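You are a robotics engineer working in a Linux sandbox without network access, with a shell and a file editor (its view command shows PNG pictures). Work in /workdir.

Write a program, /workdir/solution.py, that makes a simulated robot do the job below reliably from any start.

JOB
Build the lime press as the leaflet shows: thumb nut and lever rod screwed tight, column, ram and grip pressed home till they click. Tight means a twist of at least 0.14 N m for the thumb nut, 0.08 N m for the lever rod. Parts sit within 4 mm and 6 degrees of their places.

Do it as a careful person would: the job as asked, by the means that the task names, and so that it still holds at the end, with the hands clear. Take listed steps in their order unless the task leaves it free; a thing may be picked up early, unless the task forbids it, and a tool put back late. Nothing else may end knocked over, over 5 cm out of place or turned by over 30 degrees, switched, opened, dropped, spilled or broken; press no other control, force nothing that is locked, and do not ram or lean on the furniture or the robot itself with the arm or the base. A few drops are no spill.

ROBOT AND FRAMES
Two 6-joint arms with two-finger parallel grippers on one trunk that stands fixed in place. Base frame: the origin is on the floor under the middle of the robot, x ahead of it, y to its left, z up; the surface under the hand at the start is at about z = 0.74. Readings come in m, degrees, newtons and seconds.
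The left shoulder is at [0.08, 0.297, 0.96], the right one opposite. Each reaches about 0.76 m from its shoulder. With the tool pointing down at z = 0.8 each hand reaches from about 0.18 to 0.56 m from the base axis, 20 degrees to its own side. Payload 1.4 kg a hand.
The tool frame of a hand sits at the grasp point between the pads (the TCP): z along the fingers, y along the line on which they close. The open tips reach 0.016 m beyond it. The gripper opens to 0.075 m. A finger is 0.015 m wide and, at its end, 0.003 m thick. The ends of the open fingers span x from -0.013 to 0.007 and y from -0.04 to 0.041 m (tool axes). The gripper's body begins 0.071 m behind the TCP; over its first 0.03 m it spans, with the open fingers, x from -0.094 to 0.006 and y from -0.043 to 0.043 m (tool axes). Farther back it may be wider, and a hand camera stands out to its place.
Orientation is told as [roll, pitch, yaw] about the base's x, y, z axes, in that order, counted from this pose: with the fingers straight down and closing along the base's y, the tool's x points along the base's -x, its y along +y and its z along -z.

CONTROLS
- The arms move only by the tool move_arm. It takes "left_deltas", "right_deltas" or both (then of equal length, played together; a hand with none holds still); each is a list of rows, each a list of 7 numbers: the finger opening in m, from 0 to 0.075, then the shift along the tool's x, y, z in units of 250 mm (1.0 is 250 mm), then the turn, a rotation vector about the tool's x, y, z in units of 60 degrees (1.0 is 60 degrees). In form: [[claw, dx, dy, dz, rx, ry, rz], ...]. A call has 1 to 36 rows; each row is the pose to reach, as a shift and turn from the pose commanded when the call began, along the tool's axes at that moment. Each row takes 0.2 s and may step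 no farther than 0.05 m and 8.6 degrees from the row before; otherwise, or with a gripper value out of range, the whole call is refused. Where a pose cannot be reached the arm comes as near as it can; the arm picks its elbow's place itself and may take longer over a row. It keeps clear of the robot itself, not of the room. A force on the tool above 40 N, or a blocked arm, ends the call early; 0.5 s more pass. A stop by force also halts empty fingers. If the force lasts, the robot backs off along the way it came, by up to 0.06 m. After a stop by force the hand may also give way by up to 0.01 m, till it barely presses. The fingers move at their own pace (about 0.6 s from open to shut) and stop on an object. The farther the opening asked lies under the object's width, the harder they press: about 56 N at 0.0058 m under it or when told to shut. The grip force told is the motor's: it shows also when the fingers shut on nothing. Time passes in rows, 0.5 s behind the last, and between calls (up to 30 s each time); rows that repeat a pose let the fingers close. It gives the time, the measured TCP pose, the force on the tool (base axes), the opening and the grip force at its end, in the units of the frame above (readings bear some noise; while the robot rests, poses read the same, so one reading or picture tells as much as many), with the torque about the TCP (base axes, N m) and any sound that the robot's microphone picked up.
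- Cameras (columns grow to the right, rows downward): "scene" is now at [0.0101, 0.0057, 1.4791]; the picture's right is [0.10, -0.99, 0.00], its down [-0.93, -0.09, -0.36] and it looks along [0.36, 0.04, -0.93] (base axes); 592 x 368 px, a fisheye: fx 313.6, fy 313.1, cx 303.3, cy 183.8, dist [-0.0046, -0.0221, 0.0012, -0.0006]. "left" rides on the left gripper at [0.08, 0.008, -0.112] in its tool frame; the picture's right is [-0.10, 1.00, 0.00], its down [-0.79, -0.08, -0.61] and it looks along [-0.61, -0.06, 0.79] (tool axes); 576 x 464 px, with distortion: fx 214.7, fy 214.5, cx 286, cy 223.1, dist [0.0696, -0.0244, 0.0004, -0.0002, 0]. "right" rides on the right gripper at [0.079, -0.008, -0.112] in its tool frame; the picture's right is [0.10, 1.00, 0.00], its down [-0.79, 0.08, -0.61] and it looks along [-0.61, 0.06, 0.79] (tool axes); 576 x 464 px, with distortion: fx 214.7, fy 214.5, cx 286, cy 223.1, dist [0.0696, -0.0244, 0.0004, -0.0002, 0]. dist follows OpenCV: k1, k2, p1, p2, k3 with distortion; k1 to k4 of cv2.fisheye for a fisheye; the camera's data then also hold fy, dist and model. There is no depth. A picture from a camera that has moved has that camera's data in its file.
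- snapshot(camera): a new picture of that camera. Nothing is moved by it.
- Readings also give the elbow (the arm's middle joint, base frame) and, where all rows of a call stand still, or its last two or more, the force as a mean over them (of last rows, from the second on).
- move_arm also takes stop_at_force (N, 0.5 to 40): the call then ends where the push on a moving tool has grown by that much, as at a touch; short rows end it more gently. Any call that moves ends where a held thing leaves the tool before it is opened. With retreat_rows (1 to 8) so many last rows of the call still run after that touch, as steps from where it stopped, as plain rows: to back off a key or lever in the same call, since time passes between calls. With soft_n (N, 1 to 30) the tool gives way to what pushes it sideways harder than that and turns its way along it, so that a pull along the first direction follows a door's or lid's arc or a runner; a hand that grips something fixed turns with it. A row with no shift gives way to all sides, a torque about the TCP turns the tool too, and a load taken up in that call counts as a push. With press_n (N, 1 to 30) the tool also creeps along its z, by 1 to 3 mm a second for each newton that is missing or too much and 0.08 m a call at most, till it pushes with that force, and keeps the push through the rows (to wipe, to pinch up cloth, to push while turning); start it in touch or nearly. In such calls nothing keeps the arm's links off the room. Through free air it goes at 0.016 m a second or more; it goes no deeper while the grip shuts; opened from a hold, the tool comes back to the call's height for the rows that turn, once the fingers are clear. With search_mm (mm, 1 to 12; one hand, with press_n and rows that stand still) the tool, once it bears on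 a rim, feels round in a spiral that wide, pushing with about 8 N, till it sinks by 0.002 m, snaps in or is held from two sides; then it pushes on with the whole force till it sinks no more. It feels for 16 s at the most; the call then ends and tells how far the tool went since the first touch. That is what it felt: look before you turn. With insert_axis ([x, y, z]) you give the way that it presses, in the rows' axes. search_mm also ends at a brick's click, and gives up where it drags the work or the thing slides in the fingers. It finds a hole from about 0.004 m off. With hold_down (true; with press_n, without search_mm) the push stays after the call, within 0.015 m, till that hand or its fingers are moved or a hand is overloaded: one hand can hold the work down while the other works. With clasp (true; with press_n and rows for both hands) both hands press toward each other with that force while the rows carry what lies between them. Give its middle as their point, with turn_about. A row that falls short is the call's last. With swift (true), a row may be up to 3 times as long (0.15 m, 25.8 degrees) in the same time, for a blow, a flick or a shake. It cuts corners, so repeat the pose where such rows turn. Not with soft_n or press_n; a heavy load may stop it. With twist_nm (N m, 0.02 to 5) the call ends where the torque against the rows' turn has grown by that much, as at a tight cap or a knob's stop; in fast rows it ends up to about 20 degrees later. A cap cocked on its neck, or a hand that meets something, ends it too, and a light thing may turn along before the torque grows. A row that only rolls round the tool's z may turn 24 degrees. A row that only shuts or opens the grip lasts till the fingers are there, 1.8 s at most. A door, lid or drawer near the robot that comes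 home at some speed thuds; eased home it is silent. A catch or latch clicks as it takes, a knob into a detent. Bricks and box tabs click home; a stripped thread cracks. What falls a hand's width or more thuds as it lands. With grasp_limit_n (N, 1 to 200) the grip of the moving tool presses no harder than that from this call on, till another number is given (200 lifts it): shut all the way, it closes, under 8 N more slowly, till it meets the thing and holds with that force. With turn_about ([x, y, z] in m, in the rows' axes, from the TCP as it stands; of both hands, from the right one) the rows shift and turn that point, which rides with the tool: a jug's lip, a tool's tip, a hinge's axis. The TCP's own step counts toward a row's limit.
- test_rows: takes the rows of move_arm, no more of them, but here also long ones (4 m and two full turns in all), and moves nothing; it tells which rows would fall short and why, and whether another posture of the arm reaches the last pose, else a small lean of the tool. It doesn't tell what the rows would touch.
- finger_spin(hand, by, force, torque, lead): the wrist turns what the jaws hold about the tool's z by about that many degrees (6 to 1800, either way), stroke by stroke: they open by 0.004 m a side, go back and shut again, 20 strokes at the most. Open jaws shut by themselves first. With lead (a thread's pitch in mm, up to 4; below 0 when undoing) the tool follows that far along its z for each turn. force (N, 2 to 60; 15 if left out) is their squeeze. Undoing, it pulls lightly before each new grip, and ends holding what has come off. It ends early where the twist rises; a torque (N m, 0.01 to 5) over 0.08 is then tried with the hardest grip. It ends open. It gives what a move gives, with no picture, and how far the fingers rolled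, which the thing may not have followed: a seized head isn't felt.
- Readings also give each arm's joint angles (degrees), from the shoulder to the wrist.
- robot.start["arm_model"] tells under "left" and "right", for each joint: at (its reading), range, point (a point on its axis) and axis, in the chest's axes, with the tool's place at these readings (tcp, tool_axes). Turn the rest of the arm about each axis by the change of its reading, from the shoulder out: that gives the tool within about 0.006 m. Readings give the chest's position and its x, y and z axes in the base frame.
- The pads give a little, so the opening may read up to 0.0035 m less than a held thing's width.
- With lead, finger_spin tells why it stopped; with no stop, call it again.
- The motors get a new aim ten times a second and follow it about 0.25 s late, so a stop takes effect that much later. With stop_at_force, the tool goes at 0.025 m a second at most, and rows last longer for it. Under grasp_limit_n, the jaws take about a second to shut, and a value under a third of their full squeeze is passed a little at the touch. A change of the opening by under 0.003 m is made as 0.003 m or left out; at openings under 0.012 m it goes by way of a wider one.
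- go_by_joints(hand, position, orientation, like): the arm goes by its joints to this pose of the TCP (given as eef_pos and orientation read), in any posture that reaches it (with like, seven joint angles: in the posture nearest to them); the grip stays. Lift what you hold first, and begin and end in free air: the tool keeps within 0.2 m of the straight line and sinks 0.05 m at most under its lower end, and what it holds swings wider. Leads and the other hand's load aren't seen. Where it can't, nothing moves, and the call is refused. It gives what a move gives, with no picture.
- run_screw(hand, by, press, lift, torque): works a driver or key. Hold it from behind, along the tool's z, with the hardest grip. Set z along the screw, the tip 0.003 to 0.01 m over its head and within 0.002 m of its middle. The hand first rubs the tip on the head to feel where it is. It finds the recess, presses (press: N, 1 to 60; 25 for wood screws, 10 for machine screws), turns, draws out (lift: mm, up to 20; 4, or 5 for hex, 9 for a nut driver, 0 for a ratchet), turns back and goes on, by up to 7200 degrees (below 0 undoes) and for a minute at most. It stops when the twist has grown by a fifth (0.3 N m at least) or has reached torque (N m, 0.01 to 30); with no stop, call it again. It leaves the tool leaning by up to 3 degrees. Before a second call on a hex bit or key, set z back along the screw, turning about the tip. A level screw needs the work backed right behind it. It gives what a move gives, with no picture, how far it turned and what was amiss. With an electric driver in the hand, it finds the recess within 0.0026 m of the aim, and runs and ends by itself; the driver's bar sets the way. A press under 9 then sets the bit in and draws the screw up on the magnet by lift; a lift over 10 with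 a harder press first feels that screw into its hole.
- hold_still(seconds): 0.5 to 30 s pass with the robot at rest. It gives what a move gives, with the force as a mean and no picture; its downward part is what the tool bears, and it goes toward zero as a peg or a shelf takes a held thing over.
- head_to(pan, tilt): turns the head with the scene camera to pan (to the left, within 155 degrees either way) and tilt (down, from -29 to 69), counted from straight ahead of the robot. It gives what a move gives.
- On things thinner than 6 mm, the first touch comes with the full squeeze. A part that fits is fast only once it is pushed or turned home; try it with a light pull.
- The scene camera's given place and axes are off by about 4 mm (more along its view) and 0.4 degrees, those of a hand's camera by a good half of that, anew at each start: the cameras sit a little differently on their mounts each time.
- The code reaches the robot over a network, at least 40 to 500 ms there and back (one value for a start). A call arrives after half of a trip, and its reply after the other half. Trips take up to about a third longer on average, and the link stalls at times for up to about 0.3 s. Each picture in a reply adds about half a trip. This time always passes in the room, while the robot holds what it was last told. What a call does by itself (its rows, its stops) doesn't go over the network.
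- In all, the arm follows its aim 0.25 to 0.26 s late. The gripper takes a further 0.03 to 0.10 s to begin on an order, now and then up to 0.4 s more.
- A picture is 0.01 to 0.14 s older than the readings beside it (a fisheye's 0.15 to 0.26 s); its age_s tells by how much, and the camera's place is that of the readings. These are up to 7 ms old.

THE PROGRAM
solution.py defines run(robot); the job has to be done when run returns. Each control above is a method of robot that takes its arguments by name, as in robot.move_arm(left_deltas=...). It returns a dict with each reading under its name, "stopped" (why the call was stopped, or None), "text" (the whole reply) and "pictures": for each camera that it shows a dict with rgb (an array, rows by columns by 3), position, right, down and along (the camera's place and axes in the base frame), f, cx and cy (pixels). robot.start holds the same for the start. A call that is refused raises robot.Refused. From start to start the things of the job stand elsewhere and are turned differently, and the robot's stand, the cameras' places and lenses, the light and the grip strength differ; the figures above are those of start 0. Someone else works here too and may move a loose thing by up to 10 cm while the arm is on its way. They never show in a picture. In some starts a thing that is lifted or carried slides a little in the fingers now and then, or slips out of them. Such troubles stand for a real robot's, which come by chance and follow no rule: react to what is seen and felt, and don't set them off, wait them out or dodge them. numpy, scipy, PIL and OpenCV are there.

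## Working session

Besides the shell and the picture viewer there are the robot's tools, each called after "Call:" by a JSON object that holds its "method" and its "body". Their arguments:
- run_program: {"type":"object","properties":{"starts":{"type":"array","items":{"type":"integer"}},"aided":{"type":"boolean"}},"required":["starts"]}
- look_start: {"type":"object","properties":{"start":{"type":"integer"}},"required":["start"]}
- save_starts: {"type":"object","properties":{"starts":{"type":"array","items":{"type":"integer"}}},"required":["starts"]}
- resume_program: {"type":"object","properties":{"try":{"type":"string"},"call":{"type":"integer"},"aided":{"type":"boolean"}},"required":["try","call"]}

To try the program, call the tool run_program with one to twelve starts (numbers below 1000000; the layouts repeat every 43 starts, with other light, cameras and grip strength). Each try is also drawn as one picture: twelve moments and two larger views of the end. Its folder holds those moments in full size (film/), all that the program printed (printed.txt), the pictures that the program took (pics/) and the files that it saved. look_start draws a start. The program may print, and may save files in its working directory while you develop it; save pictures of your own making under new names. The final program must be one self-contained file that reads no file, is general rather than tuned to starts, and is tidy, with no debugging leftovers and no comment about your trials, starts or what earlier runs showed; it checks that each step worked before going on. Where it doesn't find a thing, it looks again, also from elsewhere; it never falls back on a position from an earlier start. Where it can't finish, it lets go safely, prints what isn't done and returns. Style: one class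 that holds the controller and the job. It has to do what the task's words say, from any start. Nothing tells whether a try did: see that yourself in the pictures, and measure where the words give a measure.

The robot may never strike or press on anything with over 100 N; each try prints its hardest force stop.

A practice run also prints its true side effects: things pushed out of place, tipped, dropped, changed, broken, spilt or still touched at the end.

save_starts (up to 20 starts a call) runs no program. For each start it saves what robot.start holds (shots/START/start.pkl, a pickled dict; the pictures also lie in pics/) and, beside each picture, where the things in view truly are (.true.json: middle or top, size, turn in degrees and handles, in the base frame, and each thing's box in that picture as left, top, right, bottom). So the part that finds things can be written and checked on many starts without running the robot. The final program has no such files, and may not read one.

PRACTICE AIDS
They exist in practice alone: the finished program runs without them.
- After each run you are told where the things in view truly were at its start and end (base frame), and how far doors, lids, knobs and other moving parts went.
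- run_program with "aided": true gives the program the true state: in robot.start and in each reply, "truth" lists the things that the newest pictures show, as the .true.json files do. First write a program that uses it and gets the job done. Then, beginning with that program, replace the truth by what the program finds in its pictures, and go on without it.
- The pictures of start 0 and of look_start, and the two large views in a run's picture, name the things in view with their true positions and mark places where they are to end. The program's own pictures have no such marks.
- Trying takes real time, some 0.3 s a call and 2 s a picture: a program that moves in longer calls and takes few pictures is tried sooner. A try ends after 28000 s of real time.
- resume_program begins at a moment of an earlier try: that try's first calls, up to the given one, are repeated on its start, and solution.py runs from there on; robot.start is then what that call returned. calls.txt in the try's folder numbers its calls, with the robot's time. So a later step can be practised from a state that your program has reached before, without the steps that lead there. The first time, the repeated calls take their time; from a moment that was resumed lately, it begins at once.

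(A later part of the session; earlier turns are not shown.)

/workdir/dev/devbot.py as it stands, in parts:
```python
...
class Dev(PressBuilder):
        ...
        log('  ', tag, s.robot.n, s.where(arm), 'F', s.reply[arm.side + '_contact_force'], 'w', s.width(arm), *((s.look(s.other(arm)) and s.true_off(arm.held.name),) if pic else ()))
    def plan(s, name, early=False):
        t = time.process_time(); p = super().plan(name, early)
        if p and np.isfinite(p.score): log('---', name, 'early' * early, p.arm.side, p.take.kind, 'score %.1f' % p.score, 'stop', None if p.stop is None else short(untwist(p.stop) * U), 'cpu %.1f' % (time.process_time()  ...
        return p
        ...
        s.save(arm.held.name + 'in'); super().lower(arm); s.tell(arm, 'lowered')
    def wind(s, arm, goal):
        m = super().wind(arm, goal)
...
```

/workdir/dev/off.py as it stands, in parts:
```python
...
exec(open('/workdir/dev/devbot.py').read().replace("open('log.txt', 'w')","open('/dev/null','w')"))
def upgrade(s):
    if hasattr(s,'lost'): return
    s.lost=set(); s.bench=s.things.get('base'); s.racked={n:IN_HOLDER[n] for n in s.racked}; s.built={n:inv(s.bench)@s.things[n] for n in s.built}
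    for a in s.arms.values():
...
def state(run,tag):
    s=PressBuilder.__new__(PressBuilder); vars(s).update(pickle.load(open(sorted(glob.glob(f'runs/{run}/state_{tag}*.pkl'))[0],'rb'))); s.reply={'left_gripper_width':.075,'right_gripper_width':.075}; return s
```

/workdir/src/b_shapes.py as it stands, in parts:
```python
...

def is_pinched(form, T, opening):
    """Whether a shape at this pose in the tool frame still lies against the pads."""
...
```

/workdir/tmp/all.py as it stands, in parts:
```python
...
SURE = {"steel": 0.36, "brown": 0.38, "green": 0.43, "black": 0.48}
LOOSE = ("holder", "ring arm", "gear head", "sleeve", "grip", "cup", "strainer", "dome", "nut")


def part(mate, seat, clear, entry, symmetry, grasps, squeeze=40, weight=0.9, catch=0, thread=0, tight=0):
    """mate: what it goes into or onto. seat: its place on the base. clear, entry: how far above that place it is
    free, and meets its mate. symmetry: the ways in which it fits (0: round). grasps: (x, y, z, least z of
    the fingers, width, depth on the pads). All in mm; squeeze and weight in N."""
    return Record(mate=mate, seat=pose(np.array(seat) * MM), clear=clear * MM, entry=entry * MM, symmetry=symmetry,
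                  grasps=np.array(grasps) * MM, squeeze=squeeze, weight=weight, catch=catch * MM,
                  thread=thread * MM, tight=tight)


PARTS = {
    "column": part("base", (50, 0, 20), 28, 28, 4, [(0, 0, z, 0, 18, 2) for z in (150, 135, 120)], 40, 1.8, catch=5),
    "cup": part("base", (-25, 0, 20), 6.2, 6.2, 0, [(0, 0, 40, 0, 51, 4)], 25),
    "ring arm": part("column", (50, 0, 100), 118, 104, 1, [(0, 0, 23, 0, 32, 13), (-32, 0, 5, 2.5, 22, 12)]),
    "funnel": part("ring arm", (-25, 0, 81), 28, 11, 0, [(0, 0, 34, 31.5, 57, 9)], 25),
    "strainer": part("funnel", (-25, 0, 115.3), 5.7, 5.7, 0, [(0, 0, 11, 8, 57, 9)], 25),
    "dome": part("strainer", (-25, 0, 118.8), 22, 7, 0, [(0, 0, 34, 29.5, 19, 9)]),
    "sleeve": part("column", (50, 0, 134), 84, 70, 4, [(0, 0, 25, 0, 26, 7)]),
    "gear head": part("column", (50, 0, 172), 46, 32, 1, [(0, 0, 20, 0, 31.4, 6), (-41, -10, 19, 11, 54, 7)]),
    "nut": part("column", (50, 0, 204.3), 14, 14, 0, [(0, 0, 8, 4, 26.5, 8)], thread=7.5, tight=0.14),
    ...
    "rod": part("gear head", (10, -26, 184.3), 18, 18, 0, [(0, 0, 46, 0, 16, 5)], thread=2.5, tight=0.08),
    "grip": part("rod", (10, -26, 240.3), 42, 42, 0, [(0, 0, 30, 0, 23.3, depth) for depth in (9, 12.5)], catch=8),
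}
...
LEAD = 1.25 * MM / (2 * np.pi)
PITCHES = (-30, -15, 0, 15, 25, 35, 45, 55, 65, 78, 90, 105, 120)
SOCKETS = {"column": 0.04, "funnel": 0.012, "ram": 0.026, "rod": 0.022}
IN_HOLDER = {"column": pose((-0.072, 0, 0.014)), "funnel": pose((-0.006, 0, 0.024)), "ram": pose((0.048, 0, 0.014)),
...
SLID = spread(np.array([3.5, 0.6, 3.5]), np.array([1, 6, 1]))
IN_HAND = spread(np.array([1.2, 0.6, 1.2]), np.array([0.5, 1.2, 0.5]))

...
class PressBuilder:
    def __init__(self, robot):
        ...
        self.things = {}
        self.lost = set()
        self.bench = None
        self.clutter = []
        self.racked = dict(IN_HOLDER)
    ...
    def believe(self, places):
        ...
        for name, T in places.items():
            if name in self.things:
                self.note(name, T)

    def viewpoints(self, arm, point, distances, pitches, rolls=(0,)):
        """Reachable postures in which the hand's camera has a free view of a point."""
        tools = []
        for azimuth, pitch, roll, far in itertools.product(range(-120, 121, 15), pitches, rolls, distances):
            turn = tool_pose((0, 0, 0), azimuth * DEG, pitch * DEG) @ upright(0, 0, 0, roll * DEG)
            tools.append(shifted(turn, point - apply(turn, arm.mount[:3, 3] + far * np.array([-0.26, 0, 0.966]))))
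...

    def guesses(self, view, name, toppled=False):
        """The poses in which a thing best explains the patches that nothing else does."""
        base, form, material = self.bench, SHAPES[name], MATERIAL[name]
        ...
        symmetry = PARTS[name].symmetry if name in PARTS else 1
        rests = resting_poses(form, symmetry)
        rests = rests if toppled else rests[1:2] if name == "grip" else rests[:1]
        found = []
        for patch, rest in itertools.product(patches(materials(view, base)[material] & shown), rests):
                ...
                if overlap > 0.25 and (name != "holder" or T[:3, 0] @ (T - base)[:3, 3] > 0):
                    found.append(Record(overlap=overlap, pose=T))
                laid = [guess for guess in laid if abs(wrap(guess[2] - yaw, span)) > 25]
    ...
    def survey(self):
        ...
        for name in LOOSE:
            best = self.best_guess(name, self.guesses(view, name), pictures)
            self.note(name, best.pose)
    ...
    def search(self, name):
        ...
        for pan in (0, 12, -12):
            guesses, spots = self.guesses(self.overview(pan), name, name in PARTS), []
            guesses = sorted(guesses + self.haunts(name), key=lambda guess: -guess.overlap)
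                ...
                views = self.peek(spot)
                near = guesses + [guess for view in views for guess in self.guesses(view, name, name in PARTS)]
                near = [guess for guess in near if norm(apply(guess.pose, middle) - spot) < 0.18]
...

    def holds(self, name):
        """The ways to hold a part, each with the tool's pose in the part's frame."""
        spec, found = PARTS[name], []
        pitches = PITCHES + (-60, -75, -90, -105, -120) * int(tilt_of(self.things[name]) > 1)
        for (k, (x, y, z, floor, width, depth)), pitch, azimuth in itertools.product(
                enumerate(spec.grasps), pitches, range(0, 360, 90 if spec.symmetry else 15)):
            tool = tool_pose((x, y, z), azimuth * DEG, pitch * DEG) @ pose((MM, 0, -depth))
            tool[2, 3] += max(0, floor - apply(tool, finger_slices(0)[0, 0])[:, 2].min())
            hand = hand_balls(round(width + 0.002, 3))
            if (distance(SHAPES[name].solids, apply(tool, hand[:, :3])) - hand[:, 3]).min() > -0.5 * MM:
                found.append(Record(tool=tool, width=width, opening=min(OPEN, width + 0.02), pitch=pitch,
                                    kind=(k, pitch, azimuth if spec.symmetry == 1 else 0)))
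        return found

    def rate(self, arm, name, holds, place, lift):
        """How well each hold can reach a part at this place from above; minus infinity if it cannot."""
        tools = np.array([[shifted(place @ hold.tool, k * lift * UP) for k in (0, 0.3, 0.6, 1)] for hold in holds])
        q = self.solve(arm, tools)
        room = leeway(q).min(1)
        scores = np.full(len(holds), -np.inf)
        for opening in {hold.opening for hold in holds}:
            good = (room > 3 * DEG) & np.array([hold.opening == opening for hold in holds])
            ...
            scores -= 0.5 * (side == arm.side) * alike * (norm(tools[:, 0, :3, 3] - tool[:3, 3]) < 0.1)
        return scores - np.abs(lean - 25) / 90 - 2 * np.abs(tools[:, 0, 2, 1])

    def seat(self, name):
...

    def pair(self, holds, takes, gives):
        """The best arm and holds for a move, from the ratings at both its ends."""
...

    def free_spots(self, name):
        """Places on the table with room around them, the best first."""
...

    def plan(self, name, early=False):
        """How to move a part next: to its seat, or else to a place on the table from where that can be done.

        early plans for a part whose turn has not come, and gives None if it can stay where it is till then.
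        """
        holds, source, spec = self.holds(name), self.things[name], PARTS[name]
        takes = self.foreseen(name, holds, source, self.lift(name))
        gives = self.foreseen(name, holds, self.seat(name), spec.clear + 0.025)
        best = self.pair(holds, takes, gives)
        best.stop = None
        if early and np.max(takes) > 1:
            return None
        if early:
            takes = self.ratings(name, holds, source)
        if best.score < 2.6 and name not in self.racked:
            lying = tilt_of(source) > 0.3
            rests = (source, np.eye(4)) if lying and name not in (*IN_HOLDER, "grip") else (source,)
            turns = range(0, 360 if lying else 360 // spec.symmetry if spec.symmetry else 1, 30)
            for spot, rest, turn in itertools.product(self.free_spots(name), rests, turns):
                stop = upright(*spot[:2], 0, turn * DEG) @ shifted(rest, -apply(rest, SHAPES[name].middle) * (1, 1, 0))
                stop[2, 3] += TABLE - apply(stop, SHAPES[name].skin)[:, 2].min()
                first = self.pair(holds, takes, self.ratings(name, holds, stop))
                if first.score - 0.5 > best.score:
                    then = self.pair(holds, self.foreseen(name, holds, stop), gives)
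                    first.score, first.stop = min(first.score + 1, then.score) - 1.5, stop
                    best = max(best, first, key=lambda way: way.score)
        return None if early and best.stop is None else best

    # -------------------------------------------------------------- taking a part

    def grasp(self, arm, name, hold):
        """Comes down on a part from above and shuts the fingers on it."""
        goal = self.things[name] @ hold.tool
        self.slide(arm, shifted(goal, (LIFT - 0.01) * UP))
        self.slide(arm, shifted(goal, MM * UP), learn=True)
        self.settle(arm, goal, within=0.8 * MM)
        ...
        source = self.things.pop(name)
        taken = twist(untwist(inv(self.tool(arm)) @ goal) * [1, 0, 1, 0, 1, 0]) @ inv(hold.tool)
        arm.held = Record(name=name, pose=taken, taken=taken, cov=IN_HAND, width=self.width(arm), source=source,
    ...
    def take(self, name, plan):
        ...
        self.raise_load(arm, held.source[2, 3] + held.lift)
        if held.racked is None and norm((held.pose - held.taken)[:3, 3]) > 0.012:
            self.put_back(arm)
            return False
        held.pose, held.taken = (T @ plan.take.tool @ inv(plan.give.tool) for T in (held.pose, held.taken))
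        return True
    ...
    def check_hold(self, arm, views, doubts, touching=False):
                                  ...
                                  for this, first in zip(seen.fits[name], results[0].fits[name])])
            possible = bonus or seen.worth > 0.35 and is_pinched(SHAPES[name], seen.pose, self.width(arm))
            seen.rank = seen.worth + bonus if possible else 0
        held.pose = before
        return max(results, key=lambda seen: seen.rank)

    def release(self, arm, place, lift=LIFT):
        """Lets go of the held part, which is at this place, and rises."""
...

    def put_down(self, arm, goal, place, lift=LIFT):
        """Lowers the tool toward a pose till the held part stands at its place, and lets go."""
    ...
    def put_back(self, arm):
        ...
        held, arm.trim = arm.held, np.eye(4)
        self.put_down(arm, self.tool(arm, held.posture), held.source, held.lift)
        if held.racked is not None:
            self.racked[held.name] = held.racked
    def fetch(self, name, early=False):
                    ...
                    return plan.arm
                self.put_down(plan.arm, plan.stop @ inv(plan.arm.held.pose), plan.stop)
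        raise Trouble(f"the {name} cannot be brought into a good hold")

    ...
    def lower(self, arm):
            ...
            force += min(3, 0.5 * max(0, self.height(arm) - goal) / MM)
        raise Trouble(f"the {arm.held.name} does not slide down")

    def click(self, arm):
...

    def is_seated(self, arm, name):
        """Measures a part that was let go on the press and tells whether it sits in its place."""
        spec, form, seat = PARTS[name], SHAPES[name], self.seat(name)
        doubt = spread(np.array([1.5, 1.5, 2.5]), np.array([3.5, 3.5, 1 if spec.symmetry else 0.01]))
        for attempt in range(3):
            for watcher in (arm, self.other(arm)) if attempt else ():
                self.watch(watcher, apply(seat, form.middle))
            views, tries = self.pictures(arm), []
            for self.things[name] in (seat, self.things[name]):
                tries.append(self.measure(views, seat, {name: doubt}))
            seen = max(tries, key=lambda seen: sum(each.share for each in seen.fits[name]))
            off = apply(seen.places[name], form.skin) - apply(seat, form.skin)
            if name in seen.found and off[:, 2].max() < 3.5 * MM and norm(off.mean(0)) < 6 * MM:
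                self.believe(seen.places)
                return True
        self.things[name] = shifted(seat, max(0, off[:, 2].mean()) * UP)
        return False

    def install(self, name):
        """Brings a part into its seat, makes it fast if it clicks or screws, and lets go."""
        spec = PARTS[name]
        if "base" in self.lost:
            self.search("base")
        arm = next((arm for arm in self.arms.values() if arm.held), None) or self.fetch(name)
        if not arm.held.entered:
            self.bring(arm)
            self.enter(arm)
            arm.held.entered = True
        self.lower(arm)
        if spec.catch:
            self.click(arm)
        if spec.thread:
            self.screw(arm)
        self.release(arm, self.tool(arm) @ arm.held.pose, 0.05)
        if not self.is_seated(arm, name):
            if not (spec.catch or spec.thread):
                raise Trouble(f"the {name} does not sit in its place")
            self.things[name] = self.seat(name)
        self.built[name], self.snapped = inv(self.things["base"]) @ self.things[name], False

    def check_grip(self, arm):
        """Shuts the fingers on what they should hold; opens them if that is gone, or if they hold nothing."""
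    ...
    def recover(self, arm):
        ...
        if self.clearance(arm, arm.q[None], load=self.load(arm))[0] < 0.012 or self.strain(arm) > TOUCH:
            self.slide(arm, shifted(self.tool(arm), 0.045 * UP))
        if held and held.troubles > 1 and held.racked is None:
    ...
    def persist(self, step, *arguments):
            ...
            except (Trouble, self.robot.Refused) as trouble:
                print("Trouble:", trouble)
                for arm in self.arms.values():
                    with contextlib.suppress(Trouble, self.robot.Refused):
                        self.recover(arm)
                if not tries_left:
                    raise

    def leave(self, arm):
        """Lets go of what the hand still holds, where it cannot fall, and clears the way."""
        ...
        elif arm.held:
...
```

```bash
cd /workdir/dev; export OMP_NUM_THREADS=1 OPENBLAS_NUM_THREADS=1; cat > e_tmp.py <<'E'
from ed import *
# ---- parts
cut(D,'def part(mate','PARTS = {','''def part(mate, seat, clear, entry, symmetry, grasps, squeeze=40, weight=0.9, catch=0, thread=0, tight=0, spare=()):
    """mate: what it goes into or onto. seat: its place on the base. clear, entry: how far above that place it is
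    free, and meets its mate. symmetry: the ways in which it fits (0: round). grasps: (x, y, z, least z of
    the fingers, width, depth on the pads). spare: such grasps on round places, good only for moving it about.
    All in mm; squeeze and weight in N."""
    return Record(mate=mate, seat=pose(np.array(seat) * MM), clear=clear * MM, entry=entry * MM, symmetry=symmetry,
                  grasps=np.array([*grasps, *spare]) * MM, firm=len(grasps), squeeze=squeeze, weight=weight,
                  catch=catch * MM, thread=thread * MM, tight=tight)


''')
sub(D,'(-32, 0, 5, 2.5, 22, 12)]),','(-32, 0, 5, 2.5, 22, 12)],\n                     spare=[(-75, 0, 5, 2.5, 66, 12)]),')
sub(D,'(-41, -10, 19, 11, 54, 7)]),','(-41, -10, 19, 11, 54, 7)],\n                      spare=[(-75, 0, 18, 0, 28, 4)]),')
sub(D,'(-25, 0, 118.8), 22, 7,','(-24.4, 0, 118.4), 22, 7.4,')
sub(D,'PITCHES = (-30, -15, 0, 15, 25, 35, 45, 55, 65, 78, 90, 105, 120)\n','PITCHES = (-45, -38, -30, -22, -12, 0, 15, 25, 35, 45, 55, 65, 78, 90, 105, 120)\nFROM_BELOW = tuple(range(135, 301, 15))\n')
sub(D,'IN_HAND = spread','SEAT_PLAY = np.r_[np.full(3, 1.5 * MM), np.array([2, 2, 2.5]) * DEG]\nIN_HAND = spread')
sub(D,'        self.lost = set()\n','        self.lost = set()\n        self.handled = set()\n')
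sub(D,'''            if name in self.things:
                self.note(name, T)
''','''            if name in self.things:
                self.note(name, self.within_play(name, T) if name in self.built else T)

    def within_play(self, name, T):
        """The nearest pose that a part can have in its seat."""
        seat = self.things["base"] @ PARTS[name].seat
        return seat @ twist(np.clip(untwist(inv(seat) @ T), -SEAT_PLAY, SEAT_PLAY))
''')
# ---- finding
sub(F,'def guesses(self, view, name, toppled=False):\n        """The poses in which a thing best explains the patches that nothing else does."""',
 'def guesses(self, view, name):\n        """The poses in which a thing best explains the patches that nothing else does; a handled one may lie anyhow."""')
sub(F,'''        rests = resting_poses(form, symmetry)
        rests = rests if toppled else rests[1:2] if name == "grip" else rests[:1]
''','''        rests = [rest for rest in resting_poses(form, symmetry) if rest[2, 2] > -0.5 or name not in ALIKE_INVERTED]
        usual = rests[name == "grip"]
        rests = rests if name in self.handled else [usual]
''')
sub(F,'found.append(Record(overlap=overlap, pose=T))','found.append(Record(overlap=overlap - 0.1 * (rest is not usual), pose=T))')
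sub(F,'self.guesses(self.overview(pan), name, name in PARTS)','self.guesses(self.overview(pan), name)')
sub(F,'self.guesses(view, name, name in PARTS)','self.guesses(view, name)')
sub(D,'LOOSE = (','ALIKE_INVERTED = ("sleeve", "strainer")\nLOOSE = (')
# ---- holds and plan
cut(J,'    def holds(self','    def rate(self','''    def holds(self, name, spare):
        """The ways to hold a part, each with the tool's pose in the part's frame."""
        spec, found = PARTS[name], []
        pitches = PITCHES + FROM_BELOW * int(tilt_of(self.things[name]) > 0.3)
        for (k, (x, y, z, floor, width, depth)), pitch, azimuth in itertools.product(
                enumerate(spec.grasps[:None if spare else spec.firm]), pitches, range(0, 360, 15)):
            if spec.symmetry and k < spec.firm and azimuth % 90:
                continue
            tool = tool_pose((x, y, z), azimuth * DEG, pitch * DEG) @ pose((MM, 0, -depth))
            tool[2, 3] += max(0, floor - apply(tool, finger_slices(0)[0, 0])[:, 2].min())
            hand = hand_balls(round(width + 0.002, 3))
            if (distance(SHAPES[name].solids, apply(tool, hand[:, :3])) - hand[:, 3]).min() > -0.5 * MM:
                found.append(Record(tool=tool, width=width, opening=min(OPEN, width + 0.02), firm=k < spec.firm,
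                                    kind=(k, pitch, azimuth if spec.symmetry == 1 else 0)))
        return found

''')
cut(J,'    def plan(self','    # -------------------------------------------------------------- taking','''    def stops(self, name):
        """Poses on the table in which to let go of a part, with those that it tips into: as it is, or more upright."""
        form, symmetry, source = SHAPES[name], PARTS[name].symmetry, self.things[name]
        downs = [(-source[2, :3], -source[2, :3])]
        for rest in resting_poses(form, symmetry)[name in (*IN_HOLDER, "grip"):]:
            if 0.3 < tilt_of(source) - tilt_of(rest) < 2.3:
                downs += [(-rest[2, :3] - slant * source[2, :3], -rest[2, :3]) for slant in (0, np.tan(15 * DEG))]
        turns = range(0, 360 if tilt_of(source) > 0.3 else 360 // symmetry if symmetry else 1, 30)
        return [[upright(*spot[:2], 0, turn * DEG) @ laid(form, down) for down in pair]
                for spot, pair, turn in itertools.product(self.free_spots(name), downs, turns)]

    def plan(self, name, early=False, spare=False):
        """How to move a part next: to its seat, or else to a place on the table from where that can be done.

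        early plans for a part whose turn has not come, and gives None if it can stay where it is till then.
        """
        holds, source, spec = self.holds(name, spare), self.things[name], PARTS[name]
        takes = self.foreseen(name, holds, source, self.lift(name))
        gives = np.where([hold.firm for hold in holds],
                         self.foreseen(name, holds, self.seat(name), spec.clear + 0.025), -np.inf)
        best = self.pair(holds, takes, gives)
        best.stop = None
        if early and np.max(takes) > 1:
            return None
        if early:
            takes = self.ratings(name, holds, source)
        if best.score < 2.6 and name not in self.racked and np.isfinite(takes).any():
            for stop, rest in self.stops(name):
                first = self.pair(holds, takes, self.ratings(name, holds, stop))
                if first.score - 0.5 > best.score:
                    then = self.pair(holds, self.foreseen(name, holds, rest), gives)
                    first.score = min(first.score + 1, then.score) - 1.5 - 4 * norm((stop - rest)[2, :3])
                    first.stop, first.rest = stop, rest
                    best = max(best, first, key=lambda way: way.score)
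        if early and best.stop is None:
            return None
        return best if spare or np.isfinite(best.score) else self.plan(name, spare=True)

''')
sub(J,'''                self.put_down(plan.arm, plan.stop @ inv(plan.arm.held.pose), plan.stop)
''','''                self.put_down(plan.arm, plan.stop @ inv(plan.arm.held.pose), plan.rest)
                if not np.allclose(plan.stop, plan.rest):
                    self.lost.add(name)
''')
sub(J,'''        goal = self.things[name] @ hold.tool
''','''        goal = self.things[name] @ hold.tool
        self.handled.add(name)
''')
sub(J,'if held.racked is None and norm((held.pose - held.taken)[:3, 3]) > 0.012:','if held.racked is None and plan.take.firm and norm((held.pose - held.taken)[:3, 3]) > 0.012:')
sub(J,'''            possible = bonus or seen.worth > 0.35 and is_pinched(SHAPES[name], seen.pose, self.width(arm))
            seen.rank = seen.worth + bonus if possible else 0
''','''            off = (seen.places[name] - self.seat(name))[:3, 3]
            sunk = norm(off[:2]) < 0.015 and off[2] < -3 * MM
            possible = seen.worth > 0.35 and not sunk and is_pinched(SHAPES[name], seen.pose, self.width(arm))
            seen.rank = seen.worth + bonus if bonus or possible else 0
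''')
cut(J,'    def release(self','    def put_down','''    def back_off(self, arm, far):
        """Moves the hand up, or else back along its fingers, as steeply as the arm reaches."""
        tool = self.tool(arm)
        ways = np.linspace(UP, -tool[:3, 2], 4)
        goals = np.array([shifted(tool, far * way / norm(way)) for way in ways])
        self.slide(arm, goals[np.argmax(np.minimum(leeway(self.solve(arm, goals)), 0))])

    def release(self, arm, place, lift=LIFT):
        """Lets go of the held part, which is at this place, and rises."""
        held, arm.held = arm.held, None
        self.things[held.name] = place
        self.set_fingers(arm, min(OPEN, held.width + 0.018))
        self.back_off(arm, lift)

''')
sub(J,'self.slide(arm, shifted(self.tool(arm), 0.045 * UP))','self.back_off(arm, 0.045)')
sub(J,'''        raise Trouble(f"the {arm.held.name} does not slide down")
''','''        if rest or self.height(arm) > 0.02:
            raise Trouble(f"the {arm.held.name} does not slide down")

    def centre(self, arm):
        """Brings a lowered part that has much play in its mate onto the axis of the press."""
        place = self.things["base"] @ PARTS[arm.held.name].seat @ pose(2 * MM * UP)
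        for _ in range(4):
            self.slide(arm, place @ inv(arm.held.pose), 0.004)
            self.settle(arm, place @ inv(arm.held.pose), place[:3, 3])
            self.sight_load(arm)
            if norm((self.tool(arm) @ arm.held.pose - place)[:2, 3]) < MM:
                return
''')
cut(J,'    def is_seated','    def check_grip','''    def is_seated(self, arm, name):
        """Measures a part that was let go on the press and tells whether it sits in its place."""
        spec, form, seat = PARTS[name], SHAPES[name], self.things["base"] @ PARTS[name].seat
        doubt = spread(np.array([1.5, 1.5, 2.5]), np.array([3.5, 3.5, 1 if spec.symmetry else 0.01]))
        for attempt in range(3):
            for watcher in (arm, self.other(arm)) if attempt else ():
                self.watch(watcher, apply(seat, form.middle))
            views, tries = self.pictures(arm), []
            for self.things[name] in (seat, self.things[name]):
                tries.append(self.measure(views, seat, {name: doubt}))
            seen = max(tries, key=lambda seen: sum(each.share for each in seen.fits[name]))
            off = apply(seen.places[name], form.skin) - apply(seat, form.skin)
            centred = norm(off.mean(0)[:2]) < (2.4 if name == "dome" else 5) * MM
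            if name in seen.found and centred and abs(off[:, 2].max()) < 3.5 * MM:
                self.believe({**seen.places, name: self.within_play(name, seen.places[name])})
                return True
        self.things[name] = shifted(seat, np.maximum(off.mean(0), (-1, -1, 0)))
        return False

    def install(self, name):
        """Brings a part into its seat, makes it fast if it clicks or screws, and lets go."""
        spec = PARTS[name]
        if "base" in self.lost:
            self.search("base")
        arm = next((arm for arm in self.arms.values() if arm.held), None) or self.fetch(name)
        if not arm.held.entered:
            self.bring(arm)
            self.enter(arm)
            arm.held.entered = True
        self.lower(arm)
        if name == "dome":
            self.centre(arm)
        if spec.catch:
            self.click(arm)
        if spec.thread:
            self.screw(arm)
        self.release(arm, self.tool(arm) @ arm.held.pose, 0.05)
        if not self.is_seated(arm, name):
            if not (spec.catch or spec.thread):
                raise Trouble(f"the {name} does not sit in its place")
            self.things[name] = self.seat(name)
        self.built[name], self.snapped = inv(self.things["base"]) @ self.things[name], False

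''')
sub(J,'''                print("Trouble:", trouble)
                for arm in self.arms.values():
                    with contextlib.suppress(Trouble, self.robot.Refused):
                        self.recover(arm)
                if not tries_left:
                    raise
''','''                if not tries_left:
                    raise
                print("Trouble:", trouble)
                for arm in self.arms.values():
                    with contextlib.suppress(Trouble, self.robot.Refused):
                        self.recover(arm)
''')
sub(J,'''and clears the way."""
''','''and clears the way."""
        self.check_grip(arm)
''')
sub(V,'''def plan(s, name, early=False):
        t = time.process_time(); p = super().plan(name, early)
        if p and np.isfinite(p.score):''','''def plan(s, name, early=False, spare=False):
        t = time.process_time(); p = super().plan(name, early, spare)
        if p and np.isfinite(p.score) and not spare:''')
sub('off.py',"def upgrade(s):\n","def upgrade(s):\n    s.handled=getattr(s,'handled',set())\n")
sub('off.py',".075}; return s",".075}; upgrade(s); return s")
E
python3 e_tmp.py; cd ..; cat > dev/mc.py <<'E'
"""planner on shuffled layouts"""
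from off import *
def world(seed):
    rnd=np.random.default_rng(seed); runs=sorted({f.split('/')[1] for f in glob.glob('runs/02[89]_*/state_survey*')})
    s=state(runs[seed%len(runs)],'survey'); names=list(LOOSE[1:]); s.clutter=s.clutter[:1]
    if any(n not in s.things for n in names): return None
    spots=[apply(s.things[n],SHAPES[n].middle) for n in names]
    for _ in range(200):
        for n in names: s.things.pop(n,0)
        for n,k in zip(names,rnd.permutation(8)):
            for _ in range(10):
                p=spots[k][:2]+rnd.normal(0,(0.006,0.02)); p[0]=max(p[0],.205)
                T=upright(*p,0,rnd.uniform(0,6.28))@resting_poses(SHAPES[n],PARTS[n].symmetry)[n=='grip']
                if min(distance(f.solids,apply(inv(P)@T,SHAPES[n].skin)).min() for f,P in s.bodies())>0.025: s.things[n]=T; break
            else: break
        else: return s
def plans(s):
    out=[]
    for n in PARTS:
        if n not in s.racked:
            b=s.plan(n,True)
            if b: s.things[n]=b.rest
    for n in PARTS:
        if n not in s.racked:
            b=s.plan(n); c=apply(s.things[n],SHAPES[n].middle)*1e3; T=s.things[n]
            yaw=np.arctan2(T[1,2],T[0,2]) if n=='grip' else yaw_of(T)
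            if b.score<0 or not b.take.firm: out.append('%s(%d,%d,%d) %.1f %s'%(n,c[0],c[1],yaw/DEG,b.score,b.take.kind if np.isfinite(b.score) else ''))
        s.things[n]=s.seat(n); s.built[n]=PARTS[n].seat; s.racked.pop(n,0)
    return out
if __name__=='__main__':
    for seed in (range(int(sys.argv[1]),int(sys.argv[2])) if len(sys.argv)==3 else map(int,sys.argv[1:])):
        s=world(seed)
        if s:
            o=plans(s)
            if o: print(seed,'base',short(s.things['base'][:2,3]*1e3),'; '.join(o),flush=True)
E
time (timeout 550 python3 dev/mc.py 0 25 > tmp/m1 2>&1 & timeout 550 python3 dev/mc.py 25 50 > tmp/m2 2>&1; wait); cat tmp/m1 tmp/m2
```

```text
7 base [406.7 -22.8] strainer(222,168,57) -inf ; gear head(627,-362,168) 4.2 (2, 35, 180)
9 base [397.0 131.2] sleeve(210,123,-73) -inf 
17 base [502.5 83.1] gear head(672,324,91) -inf 
19 base [395.0 -15.3] grip(223,353,-136) -inf 
30 base [406.7 -22.8] gear head(619,-332,90) -inf 
36 base [391.3 80.3] gear head(211,268,118) 2.8 (2, -22, 180)
41 base [406.7 -22.8] ring arm(232,34,121) 2.4 (2, -12, 180)
45 base [492.6 73.2] ring arm(719,-231,-73) -inf 
real	8m14.101s
user	14m4.167s
sys	0m18.078s
```

```bash
cd /workdir/dev; export OMP_NUM_THREADS=1 OPENBLAS_NUM_THREADS=1; cp -r ../src ../bak/src_spare; cat > e_tmp.py <<'E'
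from ed import *
cut(D,'def part(mate','PARTS = {','''def part(mate, seat, clear, entry, symmetry, grasps, squeeze=40, weight=0.9, catch=0, thread=0, tight=0):
    """mate: what it goes into or onto. seat: its place on the base. clear, entry: how far above that place it is
    free, and meets its mate. symmetry: the ways in which it fits (0: round). grasps: (x, y, z, least z of
    the fingers, width, depth on the pads). All in mm; squeeze and weight in N."""
    return Record(mate=mate, seat=pose(np.array(seat) * MM), clear=clear * MM, entry=entry * MM, symmetry=symmetry,
                  grasps=np.array(grasps) * MM, squeeze=squeeze, weight=weight, catch=catch * MM,
                  thread=thread * MM, tight=tight)


''')
sub(D,',\n                     spare=[(-75, 0, 5, 2.5, 66, 12)]','')
sub(D,',\n                      spare=[(-75, 0, 18, 0, 28, 4)]','')
sub(D,'SOCKETS = ','''# Where a part cannot be taken squarely, the fingers may come to it tilted and turned by so much.
SKEWS = sorted(itertools.product((0, -12, 12, -24, 24), (0, -12, 12, -24, 24, -34, 34)),
               key=lambda skew: np.hypot(1.5 * skew[0], skew[1]))
SOCKETS = ''')
cut(J,'    def holds(self','    def rate(self','''    def holds(self, name):
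        """The ways to hold a part, each with the tool's pose in the part's frame."""
        spec, found = PARTS[name], []
        pitches = PITCHES + FROM_BELOW * int(tilt_of(self.things[name]) > 0.3)
        for (k, (x, y, z, floor, width, depth)), pitch, azimuth in itertools.product(
                enumerate(spec.grasps), pitches, range(0, 360, 90 if spec.symmetry else 15)):
            tool = tool_pose((x, y, z), azimuth * DEG, pitch * DEG) @ pose((MM, 0, -depth))
            tool[2, 3] += max(0, floor - apply(tool, finger_slices(0)[0, 0])[:, 2].min())
            if fits_in_hand(SHAPES[name], tool, width + 0.002):
                found.append(Record(tool=tool, square=tool, width=width, opening=min(OPEN, width + 0.02),
                                    kind=(k, pitch, azimuth if spec.symmetry == 1 else 0)))
        return found

    def askew(self, name, hold, tilt, turn):
        """A hold with the tool tilted and turned; the part lines up with the fingers as they shut."""
        up, pivot = self.things[name][2, :3], apply(hold.tool, (0, 0, 8 * MM))
        skew = rotation(turn * DEG * up) @ rotation(tilt * DEG * np.cross(up, hold.tool[:3, 1]))
        return Record(**{**vars(hold), "tool": pose(pivot, skew) @ pose(-pivot) @ hold.tool,
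                         "opening": min(OPEN, hold.opening + 0.4 * MM * (abs(tilt) + abs(turn)))})

''')
cut(J,'    def plan(self','    # -------------------------------------------------------------- taking','''    def plan(self, name, early=False):
        """How to move a part next: to its seat, or else to a place on the table from where that can be done.

        early plans for a part whose turn has not come, and gives None if it can stay where it is till then.
        """
        holds, source, form = self.holds(name), self.things[name], SHAPES[name]
        gives = self.foreseen(name, holds, self.seat(name), PARTS[name].clear + 0.025)
        for skew in SKEWS[:1] if early or name in self.racked else SKEWS:
            grasps = [self.askew(name, hold, *skew) for hold in holds]
            takes = self.foreseen(name, grasps, source, self.lift(name))
            takes = np.where([fits_in_hand(form, each.tool, each.opening - 0.008) for each in grasps], takes, -np.inf)
            best = self.pair(grasps, takes, holds, gives)
            if early and np.max(takes) > 1:
                return None
            if early:
                takes = self.ratings(name, holds, source)
            if best.score < 2.6 and name not in self.racked and np.isfinite(takes).any():
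                for stop, rest in self.stops(name):
                    first = self.pair(grasps, takes, holds, self.ratings(name, holds, stop))
                    if first.score - 0.5 > best.score:
                        then = self.pair(holds, self.foreseen(name, holds, rest), holds, gives)
                        first.score = min(first.score + 1, then.score) - 1.5 - 4 * norm((stop - rest)[2, :3])
                        first.stop, first.rest = stop, rest
                        best = max(best, first, key=lambda way: way.score)
            if np.isfinite(best.score):
                break
        return None if early and best.stop is None else best

''')
cut(J,'    def pair(self','    def free_spots','''    def pair(self, grasps, takes, holds, gives):
        """The best arm for a move and its holds at both ends, from their ratings."""
        best = Record(score=-np.inf, stop=None)
        for arm, first, second in zip(self.arms.values(), takes, gives):
            for kind in {hold.kind for hold, score in zip(holds, first) if np.isfinite(score)}:
                same = [k for k, hold in enumerate(holds) if hold.kind == kind]
                take, give = same[np.argmax(first[same])], same[np.argmax(second[same])]
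                score = first[take] + second[give] + min(first[take], second[give])
                if score > best.score:
                    best = Record(score=score, stop=None, arm=arm, take=grasps[take], give=holds[give])
        return best

''')
sub(J,' and plan.take.firm','')
sub(J,'[1, 0, 1, 0, 1, 0]) @ inv(hold.tool)','[1, 0, 1, 0, 1, 0]) @ inv(hold.square)')
sub(J,'(T @ plan.take.tool @ inv','(T @ plan.take.square @ inv')
sub(B,'def is_pinched','''def fits_in_hand(form, tool, opening):
    """Whether the hand, with the tool at this pose in a shape's frame, stays outside it."""
    hand = hand_balls(round(opening, 3))
    return (distance(form.solids, apply(tool, hand[:, :3])) - hand[:, 3]).min() > -0.5 * MM


def is_pinched''')
sub(V,'''def plan(s, name, early=False, spare=False):
        t = time.process_time(); p = super().plan(name, early, spare)
        if p and np.isfinite(p.score) and not spare:''','''def plan(s, name, early=False):
        t = time.process_time(); p = super().plan(name, early)
        if p and np.isfinite(p.score) and not np.allclose(p.take.tool, p.take.square): log('   SKEW', short(untwist(inv(p.take.square) @ p.take.tool) * U))
        if p and np.isfinite(p.score):''')
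sub('mc.py',"if b.score<0 or not b.take.firm:","if b.score<0 or not np.allclose(b.take.tool,b.take.square):")
sub('mc.py',"b.take.kind if","(b.take.kind,short(untwist(T@b.take.tool@inv(T@b.take.square))[3:]/DEG),b.stop is not None) if")
E
python3 e_tmp.py; cd ..; cat > dev/r5.py <<'E'
from mc import *
gaps=[]
for run in sorted({f.split('/')[1] for f in glob.glob('runs/02[89]_*/state_survey*')}):
    s=state(run,'survey')
    gaps.append(min(distance(SHAPES[m].solids,apply(inv(s.things[m])@s.things[n],SHAPES[n].skin)).min() for n in LOOSE[1:] for m in s.things if m!=n and n in s.things))
print(np.sort(gaps)*1e3)
print(plans(state('029_start18','survey')))
E
time (timeout 550 python3 dev/mc.py 7 9 17 19 > tmp/m1 2>&1 & (python3 dev/r5.py; timeout 550 python3 dev/mc.py 30 36 41 45) > tmp/m2 2>&1; wait); cat tmp/m1 tmp/m2
```

```text
7 base [406.7 -22.8] strainer(222,168,57) -inf ; gear head(627,-362,168) 4.2 ((1, 25, 180), '[0.0 -0.0 -12.0]', True)
9 base [397.0 131.2] sleeve(210,123,-73) 1.8 ((0, -12, 0), '[-4.5 11.1 12.0]', True)
17 base [502.5 83.1] gear head(672,324,91) 1.9 ((1, -30, 180), '[-2.2 -11.9 -23.9]', True)
19 base [395.0 -15.3] grip(223,353,-136) 2.5 ((1, 255, 0), '[-0.0 0.0 -12.0]', True)
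[20.87 21.38 25.68 26.77 27.05 27.33 29.05 31.7  33.05 33.18 33.9  35.96 38.97 39.57 39.72 43.17 43.74 44.33 45.6  46.32 46.63 47.03 47.2 ]
["ring arm(217,265,112) 2.9 ((0, -30, 270), '[0.0 -0.0 -12.0]', True)"]
30 base [406.7 -22.8] gear head(619,-332,90) 4.8 ((0, 35, 0), '[0.0 -0.0 -12.0]', False)
36 base [391.3 80.3] gear head(211,268,118) 2.4 ((1, -30, 180), '[-0.0 0.0 12.0]', True)
41 base [406.7 -22.8] ring arm(232,34,121) -inf 
45 base [492.6 73.2] ring arm(719,-231,-73) 3.2 ((0, 45, 90), '[0.0 0.0 -12.0]', True)
real	2m20.080s
user	4m1.158s
sys	0m5.846s
```

```bash
cd /workdir; export OMP_NUM_THREADS=1 OPENBLAS_NUM_THREADS=1; cat > dev/r6.py <<'E'
from mc import *
for a in sys.argv[1:]:
    seed,n=a.split(':'); s=world(int(seed)); H=s.holds(n); T=s.things[n]
    near={m:(round(distance(SHAPES[m].solids,apply(inv(P)@T,SHAPES[n].skin)).min()*1e3),short(apply(P,SHAPES[m].middle)[:2]*1e3)) for m,P in s.things.items() if m!=n}
    print(a,{m:v for m,v in near.items() if v[0]<90},'with',np.max(s.foreseen(n,H,T)),end=' ')
    s.things={k:s.things[k] for k in('base',n)}; print('alone',np.max(s.ratings(n,H,T)))
E
python3 dev/r6.py 7:strainer "41:ring arm"; cat > dev/r7.py <<'E'
from mc import *
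s=state('029_start18','survey')
for n in LOOSE[1:]:
    rest=resting_poses(SHAPES[n],PARTS[n].symmetry)[n=='grip']; s.things={'base':s.bench,n:rest}; H=s.holds(n); out=[]
    for y in(0,.1,.17,.24,.3,.38):
        worst=[]
        for yaw in (range(0,360,45) if n in('ring arm','gear head','grip') else (0,22,45) if n=='sleeve' else (0,)):
            worst.append(next((x for x in range(170,300,10) if np.isfinite(s.ratings(n,H,upright(x*MM,y,0,yaw*DEG)@rest)).any()),300))
        out.append('%d/%d'%(np.median(worst),max(worst)))
    print(n,out,flush=True)
E
python3 dev/r7.py
```

```text
7:strainer {'grip': (28, '[305.0 160.7]'), 'dome': (55, '[224.5 62.4]')} with -inf alone -inf
41:ring arm {'base': (43, '[406.7 -22.8]'), 'strainer': (78, '[235.9 199.3]')} with -inf alone -inf
ring arm ['180/250', '180/260', '180/240', '180/230', '180/230', '180/230']
gear head ['205/230', '205/240', '205/240', '200/230', '200/230', '200/230']
sleeve ['210/210', '210/220', '210/220', '200/210', '200/210', '200/210']
grip ['215/240', '235/250', '220/240', '210/230', '210/230', '210/230']
cup ['190/190', '190/190', '190/190', '190/190', '190/190', '190/190']
strainer ['190/190', '210/210', '200/200', '200/200', '200/200', '200/200']
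dome ['180/180', '180/180', '190/190', '190/190', '190/190', '190/190']
nut ['200/200', '210/210', '200/200', '200/200', '200/200', '200/200']
```

```bash
cd /workdir; export OMP_NUM_THREADS=1 OPENBLAS_NUM_THREADS=1; cat > dev/r8.py <<'E'
from mc import *
for n in sys.argv[1:]:
  for rest in resting_poses(SHAPES[n],PARTS[n].symmetry):
    if tilt_of(rest)<0.1 and n!='grip': continue
    s=state('029_start10','survey'); s.racked.pop(n,0); s.things[n]=upright(*s.free_spots(n)[0][:2],0,1.0)@rest; out=[]; t=time.time()
    for k in range(3):
        b=s.plan(n); out.append('%.1f'%b.score+(' %s'%(b.take.kind,) if np.isfinite(b.score) else ''))
        if b.stop is None: break
        out.append('-> %d/%d'%(tilt_of(b.stop)/DEG,tilt_of(b.rest)/DEG)); s.things[n]=b.rest
    print(n,round(tilt_of(rest)/DEG),' '.join(out),'%.0fs'%(time.time()-t),flush=True)
E
(timeout 570 python3 dev/r8.py nut cup sleeve ram > tmp/m1 2>&1 & timeout 570 python3 dev/r8.py column rod dome funnel grip > tmp/m2 2>&1; wait); cat tmp/m1 tmp/m2
```

```text
nut 180 -inf 8s
nut 90 3.3 (0, 78, 0) 0s
cup 88 3.3 (0, 65, 0) 1s
cup 180 1.9 (0, 150, 0) -> 103/88 4.5 (0, 65, 0) 55s
sleeve 90 3.3 (0, 78, 0) 0s
sleeve 180 1.4 (0, 150, 0) -> 105/90 4.0 (0, 65, 0) 10s
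ram 87 -inf 7s
ram 180 -inf 7s
column 92 -inf 3s
column 180 -inf 521s
rod 90 -inf 8s
```

```bash
cd /workdir/dev; export OMP_NUM_THREADS=1 OPENBLAS_NUM_THREADS=1; cat > e_tmp.py <<'E'
from ed import *
cut(D,'SKEWS = ','SOCKETS = ','SKEWS = list(itertools.product((0, -12, 12, -24, 24), (0, -12, 12, -24, 24, -34, 34)))\n')
sub(D,'[(0, 0, 30, 0, 23.3, depth) for depth in (9, 12.5)]','[(0, 0, 30, 0, 23.3, 9)]')
cut(J,'    def holds(self','    def rate(self','''    def holds(self, name):
        """The ways to hold a part, each with the tool's pose in the part's frame; a lying part takes shallow ones."""
        spec, found, lying = PARTS[name], [], tilt_of(self.things[name]) > 0.3
        grasps = [(*each[:5], depth * MM) for each in spec.grasps for depth in (9, 12.5)] if lying else spec.grasps
        for (k, (x, y, z, floor, width, depth)), pitch, azimuth in itertools.product(
                enumerate(grasps), PITCHES + FROM_BELOW * int(lying), range(0, 360, 90 if spec.symmetry else 15)):
            tool = tool_pose((x, y, z), azimuth * DEG, pitch * DEG) @ pose((MM, 0, -depth))
            tool[2, 3] += max(0, floor - apply(tool, finger_slices(0)[0, 0])[:, 2].min())
            if fits_in_hand(SHAPES[name], tool, width + 0.002):
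                found.append(Record(tool=tool, square=tool, width=width, opening=min(OPEN, width + 0.02),
                                    kind=(k, pitch, azimuth if spec.symmetry == 1 else 0), cost=0.05 * k))
        return found

    def askew(self, name, holds, skews):
        """The holds with the tool tilted and turned; the part lines up with the fingers as they shut."""
        up, found = self.things[name][2, :3], []
        for hold, (tilt, turn) in itertools.product(holds, skews):
            pivot, size = apply(hold.tool, (0, 0, 8 * MM)), np.hypot(1.5 * tilt, turn)
            skew = rotation(turn * DEG * up) @ rotation(tilt * DEG * np.cross(up, hold.tool[:3, 1]))
            grasp = Record(**vars(hold))
            grasp.tool, grasp.cost = pose(pivot, skew) @ pose(-pivot) @ hold.tool, hold.cost + size / 20
            grasp.opening = min(OPEN, hold.opening + 0.4 * MM * size)
            if fits_in_hand(SHAPES[name], grasp.tool, grasp.opening - 0.008):
                found.append(grasp)
        return found

''')
sub(J,"- 2 * np.abs(tools[:, 0, 2, 1])\n","- 2 * np.abs(tools[:, 0, 2, 1]) - [hold.cost for hold in holds]\n")
sub(J,'''        holds, source, form = self.holds(name), self.things[name], SHAPES[name]
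''','''        holds, source = self.holds(name), self.things[name]
''')
cut(J,'        for skew in SKEWS[:1] if early','            best = self.pair(grasps','''        for skews in (SKEWS[:1], SKEWS):
            grasps = self.askew(name, holds, skews)
            takes = self.foreseen(name, grasps, source, self.lift(name))
''')
sub(J,'takes = self.ratings(name, holds, source)','takes = self.ratings(name, grasps, source)')
sub(J,'''            if np.isfinite(best.score):
                break
''','''            if np.isfinite(best.score) or early or name in self.racked:
                break
''')
sub(J,'''            for kind in {hold.kind for hold, score in zip(holds, first) if np.isfinite(score)}:
                same = [k for k, hold in enumerate(holds) if hold.kind == kind]
                take, give = same[np.argmax(first[same])], same[np.argmax(second[same])]
                score = first[take] + second[give] + min(first[take], second[give])
''','''            best_of_kind = {holds[k].kind: k for k in np.argsort(second)}
            for take in np.flatnonzero(np.isfinite(first)):
                give = best_of_kind[grasps[take].kind]
                score = first[take] + second[give] + min(first[take], second[give])
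''')
E
python3 e_tmp.py; cd ..; sed -i 's/if tilt_of(rest)<0.1 and n!=.grip.: continue/if tilt_of(rest)<0.1 and n!="grip" or tilt_of(rest)>3 and n in("column","ram","rod","sleeve","cup"): continue/' dev/r8.py; (timeout 570 python3 dev/r8.py nut cup sleeve ram grip > tmp/m1 2>&1 & timeout 570 python3 dev/r8.py column rod dome funnel > tmp/m2 2>&1; wait); cat tmp/m1 tmp/m2
```

```text
nut 180 0.9 (1, 225, 0) -> 105/90 3.5 (0, 65, 0) 126s
nut 90 3.3 (0, 78, 0) 1s
cup 88 3.7 (1, 65, 0) 1s
sleeve 90 3.3 (0, 78, 0) 0s
ram 87 2.8 (0, 90, 0) 1s
grip 0 5.3 (0, 35, 0) 0s
grip 88 4.2 (0, 65, 0) 1s
grip 180 1.7 (0, 150, 0) -> 103/88 4.2 (0, 65, 0) 125s
column 92 3.8 (1, 78, 0) 0s
rod 90 3.7 (1, 78, 0) 1s
dome 122 -inf 5s
dome 180 -inf 4s
funnel 180 -inf 125s
funnel 41 4.1 (0, 35, 0) 1s
```

```bash
cd /workdir/dev; export OMP_NUM_THREADS=1 OPENBLAS_NUM_THREADS=1; cat > e_tmp.py <<'E'
from ed import *
cut(J,'            if best.score < 2.6 and name not in self.racked','            if np.isfinite(best.score) or early','''            kinds = {grasps[k].kind for k in np.nonzero(np.isfinite(takes))[1]}
            usable = [hold for hold in holds if hold.kind in kinds]
            for stop, rest in self.stops(name) if best.score < 2.6 and usable and name not in self.racked else ():
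                first = self.pair(grasps, takes, usable, self.ratings(name, usable, stop))
                cost = 1.5 + 4 * norm((stop - rest)[2, :3])
                if first.score + 1 - cost > best.score:
                    then = self.pair(holds, self.foreseen(name, holds, rest), holds, gives)
                    first.score, first.stop, first.rest = min(first.score + 1, then.score) - cost, stop, rest
                    best = max(best, first, key=lambda way: way.score)
''')
sub(J,'''        self.put_down(arm, self.tool(arm, held.posture), held.source, held.lift)
''','''        slip = np.eye(4) if held.racked is None else held.taken @ inv(held.pose)
        self.put_down(arm, self.tool(arm, held.posture) @ slip, held.source, held.lift)
''')
sub(V,"    def wind(s,","    def centre(s, arm):\n        super().centre(arm); s.tell(arm, 'centred')\n    def wind(s,")
E
python3 e_tmp.py; cd ..; cat > dev/r9.py <<'E'
"""search results offline for each logged search"""
from off import *
for run in sorted(glob.glob('runs/'+sys.argv[1])):
  L=open(run+'/log.txt').read()
  for name,n in re.findall(r'search (\D+) (\d+)',L)[:3]:
    if name not in PARTS: continue
    ds=[]
    for f in sorted(glob.glob(run+'/v*.pkl')):
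        if int(f[-8:-4])>int(n):
            ds.append(case(f))
            if len(ds)==3: break
    s=ds[0]['s']; s.handled={name}; s.snapped=False
    views=[d['v'] for d in ds[1:] if 'peek' in d['why']]
    t=ds[0]['truth'].get(name) or ds[1]['truth'].get(name)
    G=s.guesses(ds[0]['v'],name)+s.haunts(name)+[g for v in views for g in s.guesses(v,name)]
    best={}
    for g in G:
        if norm(apply(g.pose,SHAPES[name].middle)-t['centre'])>0.1: continue
        r=s.confirm(name,g.pose,views); k=round(tilt_of(r.pose)/DEG/5)*5
        best[k]=max(best.get(k,(0,)),(round(float(r.share+0.3*g.overlap),2),round(float(r.share),2)))
    print(run[5:],name,'true',t['tilt'],sorted(best.items(),key=lambda x:-x[1][0])[:3],flush=True)
E
(timeout 570 python3 dev/r9.py "029_*" > tmp/m1 2>&1 & (timeout 500 python3 dev/mc.py 9 17 19 30 36 45; python3 dev/r5.py | tail -1) > tmp/m2 2>&1; wait); cat tmp/m1 tmp/m2
```

```text
029_start15 grip true 87 [(90, (1.1, 0.81)), (180, (0.46, 0.28)), (0, (0.44, 0.26))]
029_start18 nut true 180 [(0, (0.66, 0.36)), (180, (0.6, 0.35)), (90, (0.48, 0.23))]
029_start18 ring arm true 0 [(0, (0.99, 0.69)), (165, (0.65, 0.38)), (125, (0.46, 0.21))]
029_start18 ring arm true 0 [(0, (0.98, 0.7)), (165, (0.66, 0.41)), (125, (0.46, 0.21))]
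029_start19 ring arm true 0 [(0, (0.93, 0.63)), (165, (0.62, 0.35)), (125, (0.47, 0.25))]
029_start19 ring arm true 0 [(0, (0.93, 0.64)), (165, (0.59, 0.33)), (125, (0.46, 0.24))]
029_start45 strainer true 0 [(0, (0.81, 0.53)), (90, (0.42, 0.3))]
029_start45 strainer true 0 [(0, (0.84, 0.55)), (90, (0.44, 0.32)), (180, (0.24, 0.09))]
029_start45 strainer true 0 [(180, (1.0, 0.85)), (0, (0.81, 0.52)), (90, (0.43, 0.3))]
029_start56 ring arm true 0 [(0, (0.92, 0.63)), (165, (0.57, 0.3)), (90, (0.49, 0.26))]
029_start56 ring arm true 0 [(0, (0.96, 0.66)), (165, (0.59, 0.32)), (90, (0.49, 0.23))]
029_start56 nut true 0 [(0, (0.76, 0.47)), (180, (0.61, 0.36)), (90, (0.56, 0.32))]
029_start59 ring arm true 0 [(0, (0.92, 0.62)), (165, (0.61, 0.35)), (90, (0.49, 0.23))]
029_start6 nut true 0 [(0, (0.45, 0.24)), (90, (0.38, 0.17)), (180, (0.37, 0.18))]
029_start6 ram true 0 [(180, (0.48, 0.26)), (0, (0.47, 0.32)), (85, (0.4, 0.21))]
029_start60 sleeve true 0 [(0, (0.57, 0.36)), (90, (0.51, 0.36))]
029_start60 sleeve true 0 [(0, (0.72, 0.42)), (90, (0.66, 0.39))]
029_start60 sleeve true 0 [(0, (0.7, 0.41)), (90, (0.64, 0.37)), (180, (0.55, 0.4))]
029_start7 sleeve true 0 [(0, (0.55, 0.25)), (90, (0.51, 0.27))]
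029_start7 strainer true 0 [(0, (0.19, 0.0)), (90, (0.18, 0.0))]
029_start7 strainer true 0 [(0, (0.72, 0.43)), (180, (0.6, 0.45)), (90, (0.39, 0.21))]
9 base [397.0 131.2] sleeve(210,123,-73) -0.0 ((0, -22, 0), '[0.0 0.0 24.0]', True)
17 base [502.5 83.1] gear head(672,324,91) 0.7 ((1, 45, 0), '[-2.2 -11.9 -23.9]', False)
19 base [395.0 -15.3] grip(223,353,-136) 1.2 ((0, 240, 0), '[0.0 0.0 -12.0]', True)
30 base [406.7 -22.8] gear head(619,-332,90) 3.6 ((0, 35, 0), '[0.0 -0.0 -12.0]', False)
36 base [391.3 80.3] gear head(211,268,118) 1.0 ((1, -30, 180), '[-0.0 0.0 12.0]', True)
45 base [492.6 73.2] ring arm(719,-231,-73) 2.0 ((0, 45, 90), '[0.0 0.0 -12.0]', True)
["ring arm(217,265,112) 1.8 ((0, -30, 270), '[0.0 -0.0 -12.0]', True)"]
```

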